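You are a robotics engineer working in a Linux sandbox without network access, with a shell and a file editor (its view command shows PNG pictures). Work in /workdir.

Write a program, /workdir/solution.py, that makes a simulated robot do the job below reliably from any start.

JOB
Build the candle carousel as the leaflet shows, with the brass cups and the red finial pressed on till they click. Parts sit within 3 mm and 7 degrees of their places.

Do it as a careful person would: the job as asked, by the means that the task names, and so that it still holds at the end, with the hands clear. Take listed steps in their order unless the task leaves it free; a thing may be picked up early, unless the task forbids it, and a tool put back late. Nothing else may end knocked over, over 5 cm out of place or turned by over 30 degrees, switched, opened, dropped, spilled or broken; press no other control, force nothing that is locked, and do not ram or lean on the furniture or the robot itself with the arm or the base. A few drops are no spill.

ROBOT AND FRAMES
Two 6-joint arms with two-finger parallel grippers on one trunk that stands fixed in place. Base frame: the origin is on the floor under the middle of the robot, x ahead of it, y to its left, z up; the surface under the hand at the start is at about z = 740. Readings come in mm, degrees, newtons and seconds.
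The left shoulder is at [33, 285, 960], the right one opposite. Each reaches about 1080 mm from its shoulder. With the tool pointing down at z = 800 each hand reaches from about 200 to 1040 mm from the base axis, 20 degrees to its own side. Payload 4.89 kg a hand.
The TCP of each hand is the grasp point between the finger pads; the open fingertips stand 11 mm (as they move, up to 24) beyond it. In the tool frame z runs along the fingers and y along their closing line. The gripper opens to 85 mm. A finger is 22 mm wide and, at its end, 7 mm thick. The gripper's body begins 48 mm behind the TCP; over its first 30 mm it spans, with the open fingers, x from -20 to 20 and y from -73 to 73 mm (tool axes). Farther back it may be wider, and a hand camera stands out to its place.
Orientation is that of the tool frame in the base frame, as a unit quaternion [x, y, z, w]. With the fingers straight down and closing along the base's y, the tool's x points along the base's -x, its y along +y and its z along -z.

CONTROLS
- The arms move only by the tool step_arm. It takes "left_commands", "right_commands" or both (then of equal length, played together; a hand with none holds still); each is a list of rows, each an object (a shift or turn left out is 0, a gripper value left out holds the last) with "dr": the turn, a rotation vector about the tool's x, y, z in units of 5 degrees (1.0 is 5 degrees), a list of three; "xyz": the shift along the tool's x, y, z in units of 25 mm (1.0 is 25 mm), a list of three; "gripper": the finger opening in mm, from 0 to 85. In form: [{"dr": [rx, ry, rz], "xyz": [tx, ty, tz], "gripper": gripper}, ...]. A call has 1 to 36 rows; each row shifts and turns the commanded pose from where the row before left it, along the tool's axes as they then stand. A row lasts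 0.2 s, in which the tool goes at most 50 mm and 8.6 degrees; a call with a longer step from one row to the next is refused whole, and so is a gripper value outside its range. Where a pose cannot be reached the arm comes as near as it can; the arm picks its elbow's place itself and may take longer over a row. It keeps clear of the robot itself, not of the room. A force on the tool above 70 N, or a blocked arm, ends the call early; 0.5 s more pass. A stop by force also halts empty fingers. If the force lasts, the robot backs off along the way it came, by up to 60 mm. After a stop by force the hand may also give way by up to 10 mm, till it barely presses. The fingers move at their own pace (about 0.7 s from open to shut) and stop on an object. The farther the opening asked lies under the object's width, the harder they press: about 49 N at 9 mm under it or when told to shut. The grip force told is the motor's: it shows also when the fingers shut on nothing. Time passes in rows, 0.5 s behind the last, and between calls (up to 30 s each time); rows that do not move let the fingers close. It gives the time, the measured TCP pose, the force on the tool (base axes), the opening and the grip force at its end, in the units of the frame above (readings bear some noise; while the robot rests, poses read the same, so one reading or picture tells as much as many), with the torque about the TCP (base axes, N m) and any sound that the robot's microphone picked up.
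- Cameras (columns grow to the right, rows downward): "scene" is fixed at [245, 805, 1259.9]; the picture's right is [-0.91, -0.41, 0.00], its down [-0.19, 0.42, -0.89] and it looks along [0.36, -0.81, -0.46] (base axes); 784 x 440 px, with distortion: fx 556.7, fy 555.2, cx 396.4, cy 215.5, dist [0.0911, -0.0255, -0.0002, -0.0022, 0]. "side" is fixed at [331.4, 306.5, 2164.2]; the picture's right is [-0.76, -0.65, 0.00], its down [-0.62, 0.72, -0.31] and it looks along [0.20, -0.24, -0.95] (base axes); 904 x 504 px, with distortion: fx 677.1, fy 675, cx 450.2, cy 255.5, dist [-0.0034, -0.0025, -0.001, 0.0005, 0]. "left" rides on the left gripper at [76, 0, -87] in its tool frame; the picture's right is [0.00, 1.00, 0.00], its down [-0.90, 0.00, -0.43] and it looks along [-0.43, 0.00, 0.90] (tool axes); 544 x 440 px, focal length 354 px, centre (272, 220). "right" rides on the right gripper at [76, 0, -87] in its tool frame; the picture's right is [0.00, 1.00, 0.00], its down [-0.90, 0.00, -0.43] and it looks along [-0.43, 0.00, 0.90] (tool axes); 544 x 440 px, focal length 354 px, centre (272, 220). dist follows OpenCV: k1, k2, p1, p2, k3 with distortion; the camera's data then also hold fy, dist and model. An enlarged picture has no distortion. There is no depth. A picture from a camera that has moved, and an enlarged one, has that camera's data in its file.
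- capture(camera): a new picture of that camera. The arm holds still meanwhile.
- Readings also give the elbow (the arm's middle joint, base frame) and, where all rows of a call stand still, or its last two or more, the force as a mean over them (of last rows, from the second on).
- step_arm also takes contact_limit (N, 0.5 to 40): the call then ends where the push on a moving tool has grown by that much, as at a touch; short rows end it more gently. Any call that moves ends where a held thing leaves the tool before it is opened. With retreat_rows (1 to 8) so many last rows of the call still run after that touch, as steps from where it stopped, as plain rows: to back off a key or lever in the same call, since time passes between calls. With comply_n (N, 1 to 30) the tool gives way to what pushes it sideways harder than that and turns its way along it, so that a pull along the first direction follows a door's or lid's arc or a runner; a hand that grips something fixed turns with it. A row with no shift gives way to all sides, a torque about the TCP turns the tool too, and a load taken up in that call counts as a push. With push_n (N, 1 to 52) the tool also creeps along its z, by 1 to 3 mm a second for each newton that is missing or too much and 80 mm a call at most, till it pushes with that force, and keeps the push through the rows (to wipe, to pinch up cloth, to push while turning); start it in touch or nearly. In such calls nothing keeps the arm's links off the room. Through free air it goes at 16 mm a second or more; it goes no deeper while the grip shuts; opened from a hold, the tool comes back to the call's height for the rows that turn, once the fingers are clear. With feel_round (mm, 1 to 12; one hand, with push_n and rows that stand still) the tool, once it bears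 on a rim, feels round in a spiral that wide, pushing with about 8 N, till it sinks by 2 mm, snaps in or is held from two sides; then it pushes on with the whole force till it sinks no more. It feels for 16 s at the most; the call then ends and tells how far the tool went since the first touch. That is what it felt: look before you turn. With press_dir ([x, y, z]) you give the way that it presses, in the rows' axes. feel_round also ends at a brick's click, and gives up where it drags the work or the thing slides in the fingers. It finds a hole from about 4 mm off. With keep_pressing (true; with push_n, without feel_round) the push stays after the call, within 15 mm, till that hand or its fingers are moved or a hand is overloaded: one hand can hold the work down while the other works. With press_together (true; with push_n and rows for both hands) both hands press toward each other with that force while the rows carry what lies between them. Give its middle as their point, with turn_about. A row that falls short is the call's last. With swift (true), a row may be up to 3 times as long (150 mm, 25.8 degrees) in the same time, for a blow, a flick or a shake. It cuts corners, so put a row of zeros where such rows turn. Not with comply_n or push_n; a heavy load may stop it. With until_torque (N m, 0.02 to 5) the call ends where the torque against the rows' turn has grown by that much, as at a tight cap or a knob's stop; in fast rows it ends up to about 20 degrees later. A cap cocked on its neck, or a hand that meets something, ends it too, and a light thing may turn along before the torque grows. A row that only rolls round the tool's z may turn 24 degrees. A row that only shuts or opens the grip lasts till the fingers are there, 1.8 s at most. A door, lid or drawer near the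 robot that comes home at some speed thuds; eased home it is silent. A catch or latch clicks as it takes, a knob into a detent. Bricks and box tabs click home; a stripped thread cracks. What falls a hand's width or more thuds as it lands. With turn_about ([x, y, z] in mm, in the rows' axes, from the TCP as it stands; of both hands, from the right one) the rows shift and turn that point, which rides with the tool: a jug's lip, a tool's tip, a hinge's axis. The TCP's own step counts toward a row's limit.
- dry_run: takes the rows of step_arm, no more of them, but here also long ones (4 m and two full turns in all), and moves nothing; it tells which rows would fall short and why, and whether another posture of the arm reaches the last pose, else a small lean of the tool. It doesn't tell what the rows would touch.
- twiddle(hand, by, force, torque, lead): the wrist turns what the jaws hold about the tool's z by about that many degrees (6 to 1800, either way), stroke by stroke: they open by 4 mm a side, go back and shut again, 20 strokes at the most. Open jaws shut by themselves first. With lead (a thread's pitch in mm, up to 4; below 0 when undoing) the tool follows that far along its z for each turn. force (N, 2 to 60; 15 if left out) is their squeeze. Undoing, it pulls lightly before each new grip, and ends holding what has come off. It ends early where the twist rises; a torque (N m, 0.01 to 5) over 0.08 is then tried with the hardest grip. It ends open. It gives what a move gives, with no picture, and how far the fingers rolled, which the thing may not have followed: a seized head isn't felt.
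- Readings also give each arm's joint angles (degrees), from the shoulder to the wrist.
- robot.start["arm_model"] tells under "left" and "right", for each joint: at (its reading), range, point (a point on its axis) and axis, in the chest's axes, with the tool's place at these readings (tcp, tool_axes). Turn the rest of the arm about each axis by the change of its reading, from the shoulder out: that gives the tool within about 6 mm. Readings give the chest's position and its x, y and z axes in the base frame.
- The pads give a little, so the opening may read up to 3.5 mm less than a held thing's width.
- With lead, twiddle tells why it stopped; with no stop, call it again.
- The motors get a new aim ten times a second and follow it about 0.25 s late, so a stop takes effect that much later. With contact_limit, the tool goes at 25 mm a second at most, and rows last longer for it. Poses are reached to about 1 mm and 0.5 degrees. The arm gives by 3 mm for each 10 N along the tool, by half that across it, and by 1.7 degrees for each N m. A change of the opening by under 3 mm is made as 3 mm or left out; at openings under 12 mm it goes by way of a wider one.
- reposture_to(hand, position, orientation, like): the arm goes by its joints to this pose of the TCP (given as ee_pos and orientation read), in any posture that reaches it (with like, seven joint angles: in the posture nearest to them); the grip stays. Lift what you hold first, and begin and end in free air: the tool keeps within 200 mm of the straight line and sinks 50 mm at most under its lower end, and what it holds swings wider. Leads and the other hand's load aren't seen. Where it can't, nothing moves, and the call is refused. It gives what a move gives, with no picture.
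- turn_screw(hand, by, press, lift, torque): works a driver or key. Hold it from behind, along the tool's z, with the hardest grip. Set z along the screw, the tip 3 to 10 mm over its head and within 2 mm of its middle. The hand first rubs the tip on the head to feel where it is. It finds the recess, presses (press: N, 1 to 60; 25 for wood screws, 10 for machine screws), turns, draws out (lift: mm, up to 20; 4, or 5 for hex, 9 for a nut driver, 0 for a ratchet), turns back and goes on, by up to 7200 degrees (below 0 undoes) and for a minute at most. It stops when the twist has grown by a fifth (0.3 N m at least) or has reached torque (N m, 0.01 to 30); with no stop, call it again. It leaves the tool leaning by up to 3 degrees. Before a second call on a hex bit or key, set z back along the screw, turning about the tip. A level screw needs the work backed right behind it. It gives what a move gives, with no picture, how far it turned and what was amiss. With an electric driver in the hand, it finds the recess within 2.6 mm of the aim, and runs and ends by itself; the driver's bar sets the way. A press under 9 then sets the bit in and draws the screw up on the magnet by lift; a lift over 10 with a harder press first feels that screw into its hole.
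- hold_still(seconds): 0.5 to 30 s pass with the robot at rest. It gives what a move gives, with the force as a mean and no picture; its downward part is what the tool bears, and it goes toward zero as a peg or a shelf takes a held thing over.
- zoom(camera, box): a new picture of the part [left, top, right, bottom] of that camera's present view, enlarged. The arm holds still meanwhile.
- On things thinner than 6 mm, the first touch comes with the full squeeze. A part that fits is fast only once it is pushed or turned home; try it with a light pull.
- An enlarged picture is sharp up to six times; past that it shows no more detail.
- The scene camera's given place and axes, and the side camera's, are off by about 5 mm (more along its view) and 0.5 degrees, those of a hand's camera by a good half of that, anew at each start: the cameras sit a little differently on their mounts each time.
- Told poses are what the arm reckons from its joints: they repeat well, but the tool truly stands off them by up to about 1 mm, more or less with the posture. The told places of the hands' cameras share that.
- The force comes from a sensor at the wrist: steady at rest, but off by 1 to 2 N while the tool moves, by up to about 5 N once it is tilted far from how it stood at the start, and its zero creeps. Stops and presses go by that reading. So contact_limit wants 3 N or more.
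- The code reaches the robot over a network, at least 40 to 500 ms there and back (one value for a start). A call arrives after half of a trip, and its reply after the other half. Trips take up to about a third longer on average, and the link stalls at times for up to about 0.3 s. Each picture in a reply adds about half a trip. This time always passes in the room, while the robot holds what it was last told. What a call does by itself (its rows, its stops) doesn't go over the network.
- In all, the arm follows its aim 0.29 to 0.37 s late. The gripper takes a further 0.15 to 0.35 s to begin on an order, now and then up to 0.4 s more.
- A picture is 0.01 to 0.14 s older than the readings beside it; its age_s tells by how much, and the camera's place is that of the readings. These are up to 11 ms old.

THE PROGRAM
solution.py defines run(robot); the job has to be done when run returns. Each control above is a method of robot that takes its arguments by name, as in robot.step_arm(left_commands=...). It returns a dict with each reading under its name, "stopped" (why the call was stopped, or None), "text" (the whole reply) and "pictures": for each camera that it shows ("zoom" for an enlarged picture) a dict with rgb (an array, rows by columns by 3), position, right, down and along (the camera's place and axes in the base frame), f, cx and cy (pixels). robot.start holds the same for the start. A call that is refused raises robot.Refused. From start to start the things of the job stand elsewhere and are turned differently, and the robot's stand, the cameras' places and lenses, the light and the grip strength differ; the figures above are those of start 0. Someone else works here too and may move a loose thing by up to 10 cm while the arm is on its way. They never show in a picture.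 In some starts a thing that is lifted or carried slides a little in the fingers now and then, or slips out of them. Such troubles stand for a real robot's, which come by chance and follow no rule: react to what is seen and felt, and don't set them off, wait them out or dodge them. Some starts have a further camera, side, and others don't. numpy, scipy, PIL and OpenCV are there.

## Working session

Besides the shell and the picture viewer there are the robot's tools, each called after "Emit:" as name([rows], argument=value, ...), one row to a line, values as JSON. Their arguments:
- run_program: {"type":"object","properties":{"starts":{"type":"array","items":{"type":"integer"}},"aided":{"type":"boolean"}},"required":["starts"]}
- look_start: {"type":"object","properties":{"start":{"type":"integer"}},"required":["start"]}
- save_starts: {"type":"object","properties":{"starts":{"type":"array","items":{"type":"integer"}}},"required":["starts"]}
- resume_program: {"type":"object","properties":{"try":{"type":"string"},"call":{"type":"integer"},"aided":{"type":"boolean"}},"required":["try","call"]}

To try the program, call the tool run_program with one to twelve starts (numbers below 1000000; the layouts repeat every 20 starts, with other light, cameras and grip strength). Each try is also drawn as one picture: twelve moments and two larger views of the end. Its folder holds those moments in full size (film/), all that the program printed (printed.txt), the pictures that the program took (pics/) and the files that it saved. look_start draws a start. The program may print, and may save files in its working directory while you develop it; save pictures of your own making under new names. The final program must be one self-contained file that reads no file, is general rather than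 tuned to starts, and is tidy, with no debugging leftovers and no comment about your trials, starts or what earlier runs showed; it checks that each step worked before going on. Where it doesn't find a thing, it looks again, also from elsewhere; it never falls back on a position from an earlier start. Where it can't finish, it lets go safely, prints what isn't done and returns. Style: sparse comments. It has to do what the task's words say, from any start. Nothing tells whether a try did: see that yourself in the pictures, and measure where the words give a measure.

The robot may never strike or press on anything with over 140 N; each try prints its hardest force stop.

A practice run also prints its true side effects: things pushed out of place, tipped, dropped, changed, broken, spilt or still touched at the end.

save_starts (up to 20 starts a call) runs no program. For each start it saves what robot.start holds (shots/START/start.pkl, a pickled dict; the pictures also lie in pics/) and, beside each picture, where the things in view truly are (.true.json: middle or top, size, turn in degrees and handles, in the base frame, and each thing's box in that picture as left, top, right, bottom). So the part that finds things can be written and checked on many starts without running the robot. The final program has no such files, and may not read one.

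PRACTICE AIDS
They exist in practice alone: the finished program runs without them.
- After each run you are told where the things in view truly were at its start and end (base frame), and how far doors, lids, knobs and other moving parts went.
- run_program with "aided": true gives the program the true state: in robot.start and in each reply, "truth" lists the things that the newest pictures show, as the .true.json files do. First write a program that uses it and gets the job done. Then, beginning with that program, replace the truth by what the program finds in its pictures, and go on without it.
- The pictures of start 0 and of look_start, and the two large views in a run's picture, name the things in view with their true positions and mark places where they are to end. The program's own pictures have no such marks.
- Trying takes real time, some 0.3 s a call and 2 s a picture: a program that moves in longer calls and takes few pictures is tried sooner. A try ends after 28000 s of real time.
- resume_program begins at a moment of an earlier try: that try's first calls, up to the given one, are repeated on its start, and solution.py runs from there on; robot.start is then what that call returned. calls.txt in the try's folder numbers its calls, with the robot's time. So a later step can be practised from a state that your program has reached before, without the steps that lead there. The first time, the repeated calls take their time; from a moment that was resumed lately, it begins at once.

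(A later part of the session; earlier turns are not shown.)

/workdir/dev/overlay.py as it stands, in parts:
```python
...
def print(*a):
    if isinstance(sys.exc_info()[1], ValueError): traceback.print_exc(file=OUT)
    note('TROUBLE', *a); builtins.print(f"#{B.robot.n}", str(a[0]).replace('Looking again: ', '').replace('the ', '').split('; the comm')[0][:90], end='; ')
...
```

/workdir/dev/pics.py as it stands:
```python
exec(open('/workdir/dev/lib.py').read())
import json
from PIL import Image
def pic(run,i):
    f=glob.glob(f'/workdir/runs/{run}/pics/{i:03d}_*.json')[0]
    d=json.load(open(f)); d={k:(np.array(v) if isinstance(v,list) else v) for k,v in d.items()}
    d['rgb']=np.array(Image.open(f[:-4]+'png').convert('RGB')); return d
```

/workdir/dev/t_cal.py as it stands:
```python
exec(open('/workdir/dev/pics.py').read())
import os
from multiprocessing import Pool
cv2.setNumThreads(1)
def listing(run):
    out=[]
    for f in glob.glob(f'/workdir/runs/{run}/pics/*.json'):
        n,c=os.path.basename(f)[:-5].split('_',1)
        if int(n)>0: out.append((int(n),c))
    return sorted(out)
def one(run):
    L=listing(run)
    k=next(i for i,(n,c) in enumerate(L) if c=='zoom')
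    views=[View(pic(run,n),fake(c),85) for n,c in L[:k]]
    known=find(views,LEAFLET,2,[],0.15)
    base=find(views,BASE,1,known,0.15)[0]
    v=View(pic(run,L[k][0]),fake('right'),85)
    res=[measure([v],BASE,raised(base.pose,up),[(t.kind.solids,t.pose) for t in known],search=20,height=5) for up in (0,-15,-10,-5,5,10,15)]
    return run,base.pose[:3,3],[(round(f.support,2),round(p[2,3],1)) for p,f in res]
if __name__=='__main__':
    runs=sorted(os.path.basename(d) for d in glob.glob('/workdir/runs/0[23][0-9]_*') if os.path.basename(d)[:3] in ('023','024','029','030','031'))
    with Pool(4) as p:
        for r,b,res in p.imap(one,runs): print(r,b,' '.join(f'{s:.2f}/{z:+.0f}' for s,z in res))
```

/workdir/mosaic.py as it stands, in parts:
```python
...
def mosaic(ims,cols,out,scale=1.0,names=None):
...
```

Emit:
run_program(starts=[24407,25430,26451,27478])

```text
start 24407: the program ran to its end; ended at 4179 s after 990 calls; force stops 0; side effects: none; picture: runs/036_start24407/film.png
truly, at the start (base frame, mm): carousel base middle [595.0, -30.0, 769.0], turned -90.0 degrees; steel bearing middle [419.0, 43.0, 746.0], turned 137.0 degrees; white turntable middle [414.0, 301.0, 762.0], turned 92.0 degrees; wooden fir tree middle [437.0, -71.0, 767.0], turned 36.0 degrees; wooden fir tree middle [601.0, 237.0, 767.0], turned -151.0 degrees; wooden fir tree middle [757.0, 19.0, 767.0], turned -49.0 degrees; turned column middle [740.0, 95.0, 817.0], turned 93.0 degrees; fan wheel middle [524.0, -339.0, 757.0], turned -110.0 degrees; small red candle middle [366.0, -117.0, 781.0], turned 90.0 degrees; small red candle middle [366.0, -162.0, 781.0], turned 90.0 degrees; small red candle middle [366.0, -207.0, 781.0], turned 90.0 degrees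; red finial middle [734.0, -37.0, 751.0], turned -108.0 degrees; brass candle cup middle [646.0, 111.0, 755.0], turned 9.0 degrees; brass candle cup middle [750.0, -173.0, 755.0], turned 100.0 degrees; brass candle cup middle [748.0, -97.0, 755.0], turned 98.0 degrees; clock head middle [520.0, 445.0, 783.0], turned -90.0 degrees
truly, at the end (base frame, mm): carousel base middle [593.0, -29.0, 769.0], turned -90.0 degrees; steel bearing middle [593.0, -29.0, 767.0], turned 135.0 degrees; white turntable middle [593.0, -29.0, 795.0], turned 31.0 degrees; wooden fir tree middle [610.0, 2.0, 808.0], turned 51.0 degrees; wooden fir tree middle [557.0, -29.0, 808.0], turned -165.0 degrees; wooden fir tree middle [611.0, -60.0, 808.0], turned -47.0 degrees; turned column middle [593.0, -29.0, 880.0], turned 98.0 degrees; fan wheel middle [594.0, -29.0, 930.0], turned -74.0 degrees; small red candle middle [553.0, -100.0, 811.0], turned 91.0 degrees; small red candle middle [552.0, 41.0, 811.0], turned 61.0 degrees; small red candle middle [675.0, -29.0, 811.0], turned 62.0 degrees; red finial middle [593.0, -29.0, 965.0], turned -15.0 degrees; brass candle cup middle [675.0, -29.0, 776.0], turned -44.0 degrees; brass candle cup middle [551.0, 42.0, 776.0], turned 56.0 degrees; brass candle cup middle [552.0, -101.0, 776.0], turned 158.0 degrees; clock head middle [520.0, 445.0, 783.0], turned -90.0 degrees
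Looking again: the column has slipped out
Looking again: no loose column is in sight
Looking again: the column is not where it was
Looking again: the column is not where it was
Looking again: no loose column is in sight
Looking again: no loose column is in sight
Looking again: no loose column is in sight
Looking again: no loose column is in sight
Looking again: the finial is not where it was

start 25430: the program ran to its end; ended at 1645 s after 547 calls; force stops 0; side effects: none; picture: runs/036_start25430/film.png
truly, at the start (base frame, mm): carousel base middle [695.0, 70.0, 769.0], turned -90.0 degrees; steel bearing middle [498.0, 120.0, 746.0], turned 116.0 degrees; white turntable middle [662.0, 326.0, 762.0], turned -97.0 degrees; wooden fir tree middle [893.0, 388.0, 767.0], turned 173.0 degrees; wooden fir tree middle [450.0, 210.0, 767.0], turned 166.0 degrees; wooden fir tree middle [845.0, 266.0, 767.0], turned -98.0 degrees; turned column middle [850.0, 128.0, 817.0], turned 75.0 degrees; fan wheel middle [717.0, -268.0, 757.0], turned -169.0 degrees; small red candle middle [517.0, 14.0, 781.0], turned 98.0 degrees; small red candle middle [523.0, -31.0, 781.0], turned 98.0 degrees; small red candle middle [530.0, -75.0, 781.0], turned 98.0 degrees; red finial middle [879.0, 330.0, 751.0], turned -104.0 degrees; brass candle cup middle [549.0, 210.0, 755.0], turned -169.0 degrees; brass candle cup middle [721.0, 230.0, 755.0], turned -85.0 degrees; brass candle cup middle [853.0, 187.0, 755.0], turned -63.0 degrees; clock head middle [620.0, 545.0, 783.0], turned -90.0 degrees
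truly, at the end (base frame, mm): carousel base middle [695.0, 70.0, 769.0], turned -90.0 degrees; steel bearing middle [695.0, 70.0, 767.0], turned 115.0 degrees; white turntable middle [695.0, 71.0, 795.0], turned -90.0 degrees; wooden fir tree middle [713.0, 39.0, 808.0], turned 143.0 degrees; wooden fir tree middle [713.0, 101.0, 808.0], turned -138.0 degrees; wooden fir tree middle [659.0, 71.0, 808.0], turned -109.0 degrees; turned column middle [695.0, 71.0, 880.0], turned 75.0 degrees; fan wheel middle [694.0, 71.0, 930.0], turned -120.0 degrees; small red candle middle [777.0, 70.0, 811.0], turned 128.0 degrees; small red candle middle [654.0, -1.0, 811.0], turned 98.0 degrees; small red candle middle [654.0, 141.0, 811.0], turned 68.0 degrees; red finial middle [695.0, 71.0, 965.0], turned -26.0 degrees; brass candle cup middle [777.0, 70.0, 776.0], turned -174.0 degrees; brass candle cup middle [654.0, 141.0, 776.0], turned -127.0 degrees; brass candle cup middle [654.0, -1.0, 776.0], turned -154.0 degrees; clock head middle [620.0, 545.0, 783.0], turned -90.0 degrees
Looking again: out of place: tree

start 26451: the program ran to its end; ended at 1628 s after 540 calls; force stops 0; side effects: none; picture: runs/036_start26451/film.png
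truly, at the start (base frame, mm): carousel base middle [578.0, 210.0, 769.0], turned -96.0 degrees; steel bearing middle [789.0, 131.0, 746.0], turned 113.0 degrees; white turntable middle [580.0, 427.0, 762.0], turned 106.0 degrees; wooden fir tree middle [729.0, 299.0, 767.0], turned -154.0 degrees; wooden fir tree middle [776.0, 383.0, 767.0], turned 3.0 degrees; wooden fir tree middle [850.0, 374.0, 767.0], turned 91.0 degrees; turned column middle [864.0, 291.0, 817.0], turned 72.0 degrees; fan wheel middle [739.0, -131.0, 757.0], turned -70.0 degrees; small red candle middle [581.0, 24.0, 781.0], turned 85.0 degrees; small red candle middle [577.0, -21.0, 781.0], turned 85.0 degrees; small red candle middle [572.0, -66.0, 781.0], turned 85.0 degrees; red finial middle [677.0, 28.0, 751.0], turned -55.0 degrees; brass candle cup middle [839.0, 215.0, 755.0], turned 123.0 degrees; brass candle cup middle [845.0, 128.0, 755.0], turned -64.0 degrees; brass candle cup middle [808.0, 65.0, 755.0], turned 168.0 degrees; clock head middle [620.0, 595.0, 783.0], turned -90.0 degrees
truly, at the end (base frame, mm): carousel base middle [576.0, 210.0, 769.0], turned -97.0 degrees; steel bearing middle [577.0, 210.0, 767.0], turned 122.0 degrees; white turntable middle [576.0, 210.0, 795.0], turned 25.0 degrees; wooden fir tree middle [597.0, 239.0, 808.0], turned -113.0 degrees; wooden fir tree middle [541.0, 213.0, 808.0], turned 8.0 degrees; wooden fir tree middle [592.0, 177.0, 808.0], turned 85.0 degrees; turned column middle [576.0, 210.0, 880.0], turned 54.0 degrees; fan wheel middle [577.0, 210.0, 930.0], turned -35.0 degrees; small red candle middle [528.0, 144.0, 811.0], turned 94.0 degrees; small red candle middle [544.0, 285.0, 811.0], turned 79.0 degrees;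 small red candle middle [658.0, 200.0, 811.0], turned 80.0 degrees; red finial middle [576.0, 210.0, 965.0], turned 57.0 degrees; brass candle cup middle [527.0, 144.0, 776.0], turned 118.0 degrees; brass candle cup middle [544.0, 285.0, 776.0], turned -101.0 degrees; brass candle cup middle [658.0, 200.0, 776.0], turned -177.0 degrees; clock head middle [620.0, 595.0, 783.0], turned -90.0 degrees
Looking again: the finial has slipped out
Looking again: the finial is not where it was

start 27478: the program ran to its end; ended at 1912 s after 624 calls; force stops 0; side effects: none; picture: runs/036_start27478/film.png
truly, at the start (base frame, mm): carousel base middle [745.0, 20.0, 769.0], turned -90.0 degrees; steel bearing middle [870.0, 306.0, 746.0], turned -69.0 degrees; white turntable middle [644.0, 364.0, 762.0], turned 71.0 degrees; wooden fir tree middle [678.0, -117.0, 767.0], turned 103.0 degrees; wooden fir tree middle [521.0, 92.0, 767.0], turned 124.0 degrees; wooden fir tree middle [753.0, 399.0, 767.0], turned -115.0 degrees; turned column middle [888.0, 226.0, 817.0], turned 92.0 degrees; fan wheel middle [723.0, -277.0, 757.0], turned 175.0 degrees; small red candle middle [572.0, -124.0, 781.0], turned 78.0 degrees; small red candle middle [563.0, -168.0, 781.0], turned 78.0 degrees; small red candle middle [554.0, -212.0, 781.0], turned 78.0 degrees; red finial middle [752.0, 306.0, 751.0], turned 157.0 degrees; brass candle cup middle [886.0, -89.0, 755.0], turned -171.0 degrees; brass candle cup middle [711.0, 186.0, 755.0], turned -141.0 degrees; brass candle cup middle [824.0, 204.0, 755.0], turned 47.0 degrees; clock head middle [670.0, 495.0, 783.0], turned -90.0 degrees
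truly, at the end (base frame, mm): carousel base middle [744.0, 20.0, 769.0], turned -91.0 degrees; steel bearing middle [745.0, 20.0, 767.0], turned -55.0 degrees; white turntable middle [745.0, 20.0, 795.0], turned 32.0 degrees; wooden fir tree middle [709.0, 20.0, 808.0], turned 118.0 degrees; wooden fir tree middle [762.0, 52.0, 808.0], turned -176.0 degrees; wooden fir tree middle [763.0, -10.0, 808.0], turned -160.0 degrees; turned column middle [744.0, 21.0, 880.0], turned 80.0 degrees; fan wheel middle [745.0, 21.0, 930.0], turned -164.0 degrees; small red candle middle [703.0, -50.0, 811.0], turned 77.0 degrees; small red candle middle [705.0, 92.0, 811.0], turned 75.0 degrees; small red candle middle [827.0, 19.0, 811.0], turned 48.0 degrees; red finial middle [744.0, 21.0, 965.0], turned 152.0 degrees; brass candle cup middle [704.0, 92.0, 776.0], turned 144.0 degrees; brass candle cup middle [826.0, 19.0, 776.0], turned -142.0 degrees; brass candle cup middle [703.0, -50.0, 776.0], turned 73.0 degrees; clock head middle [670.0, 495.0, 783.0], turned -90.0 degrees
Looking again: the turntable has slipped out
Looking again: the turntable has slipped out
Looking again: the finial has slipped out
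```

View /workdir/runs/036_start24407/film.png

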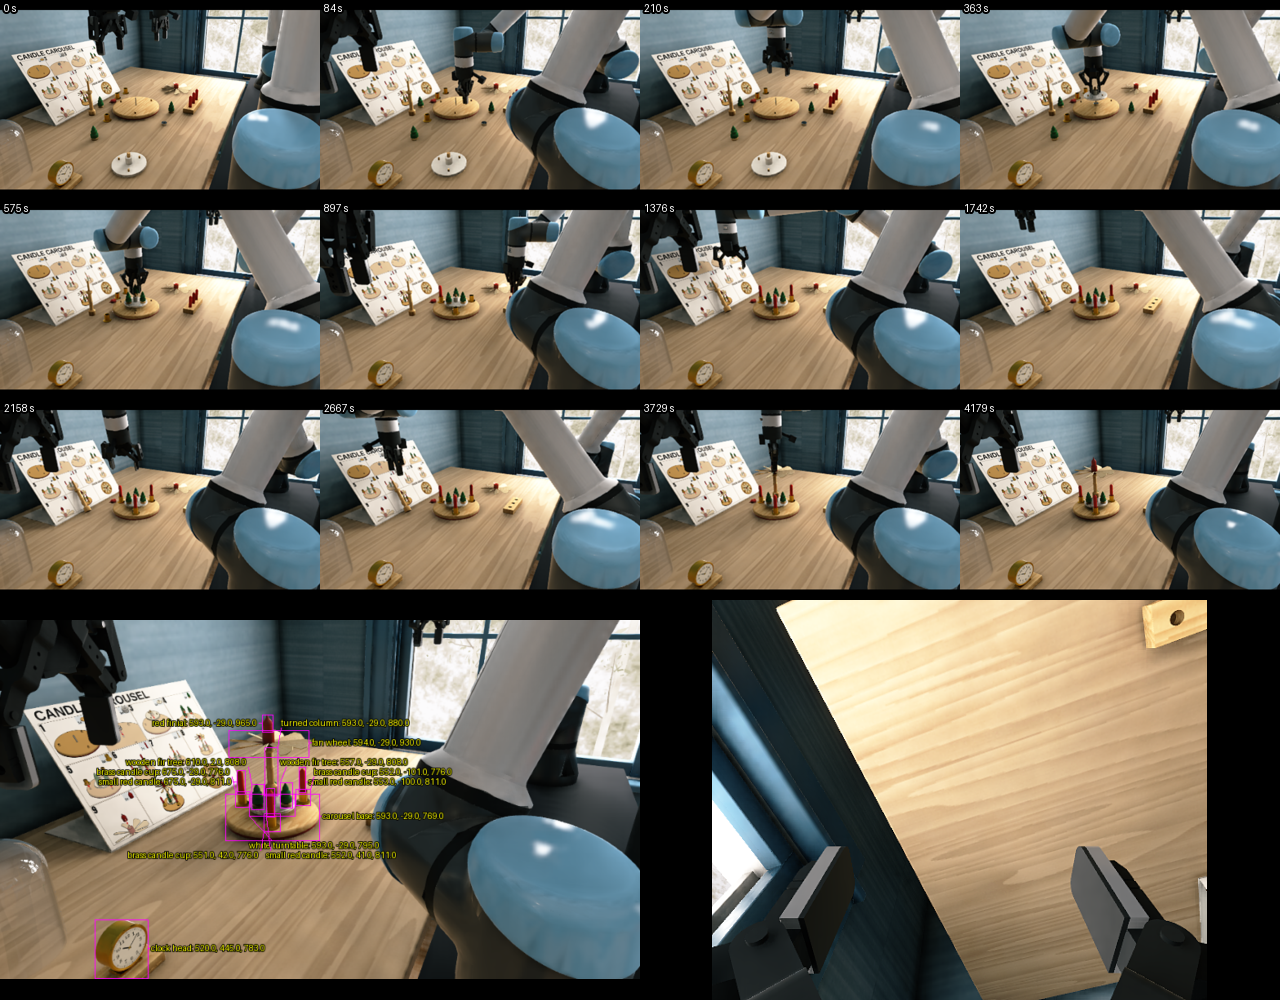

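```bash
cd /workdir; cat > dev/t_seq.py <<'EOF'
exec(open('/workdir/dev/t_cal.py').read().split("def one")[0])
def shots(run):
    calls=[l.split() for l in open(f'/workdir/runs/{run}/calls.txt')]
    S=[(int(c[0]),float(c[1])) for c in calls if c[3] in ('zoom','capture')]
    return [(n,t,i,c) for (n,t),(i,c) in zip(S,listing(run))]
if __name__=='__main__':
    for run in ('036_start25430','036_start24407'):
        S=shots(run); print(run,'surveys begin at',[(b[0],round(b[1])) for a,b in zip(S,S[1:]) if a[3]=='zoom' and b[3]!='zoom'])
EOF
python3 dev/t_seq.py
```

```text
036_start25430 surveys begin at [(316, 862)]
036_start24407 surveys begin at [(370, 1087), (436, 1467), (472, 1664), (511, 1859), (577, 2210), (642, 2583), (710, 2949), (775, 3295), (900, 3809)]
```

```bash
cd /workdir; python3 - <<'EOF'
exec(open('/workdir/dev/t_seq.py').read().split("if __name__")[0])
run='036_start25430'
S=[s for s in shots(run) if s[3]=='zoom' and 140<=s[0]<316]
wide=[s for s in S if pic(run,s[2])['f']<900 and np.hypot(*(pic(run,s[2])['position'][:2]-[695,70]))<230]
mosaic([pic(run,s[2])['rgb'] for s in wide][-15:],5,'/workdir/dev/tree.png',0.5,[f'{s[0]} {s[1]:.0f}s' for s in wide][-15:])
EOF
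md5sum solution.py; grep -c "open(\|pickle\|truth" solution.py
```

```text
6ca52535ef86cbff90c4012be6808664  solution.py
0
```

View /workdir/dev/tree.png

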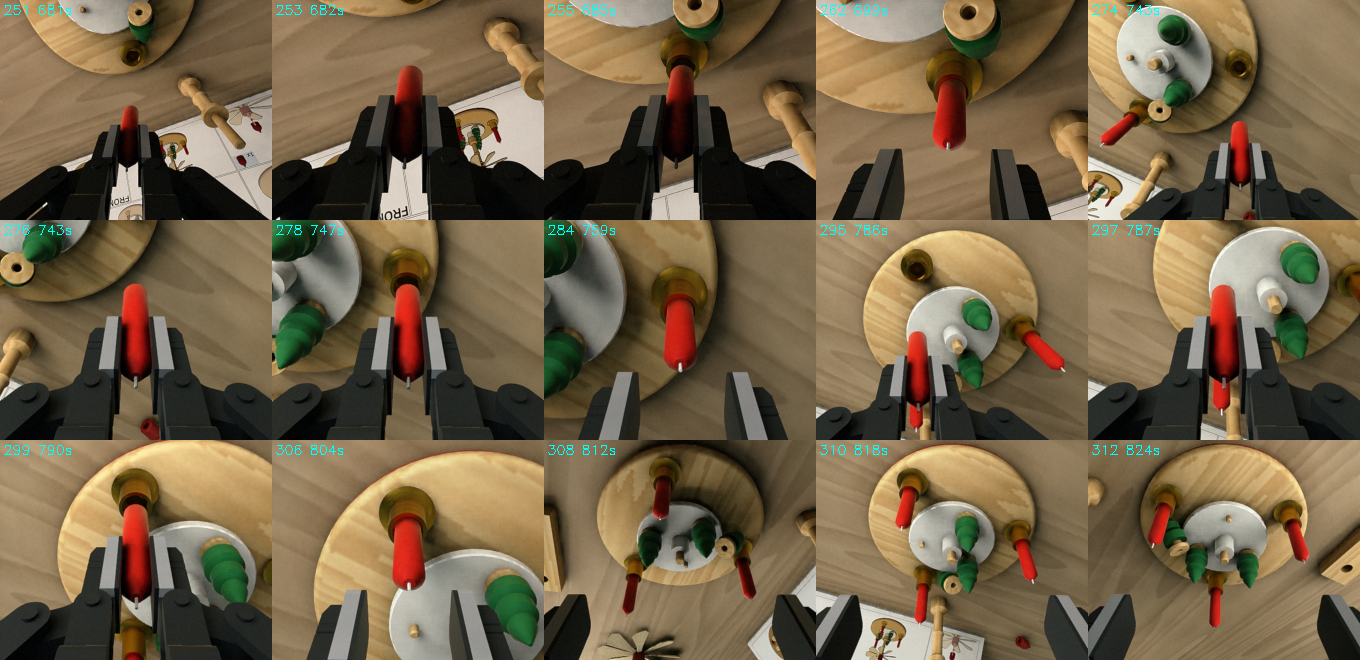

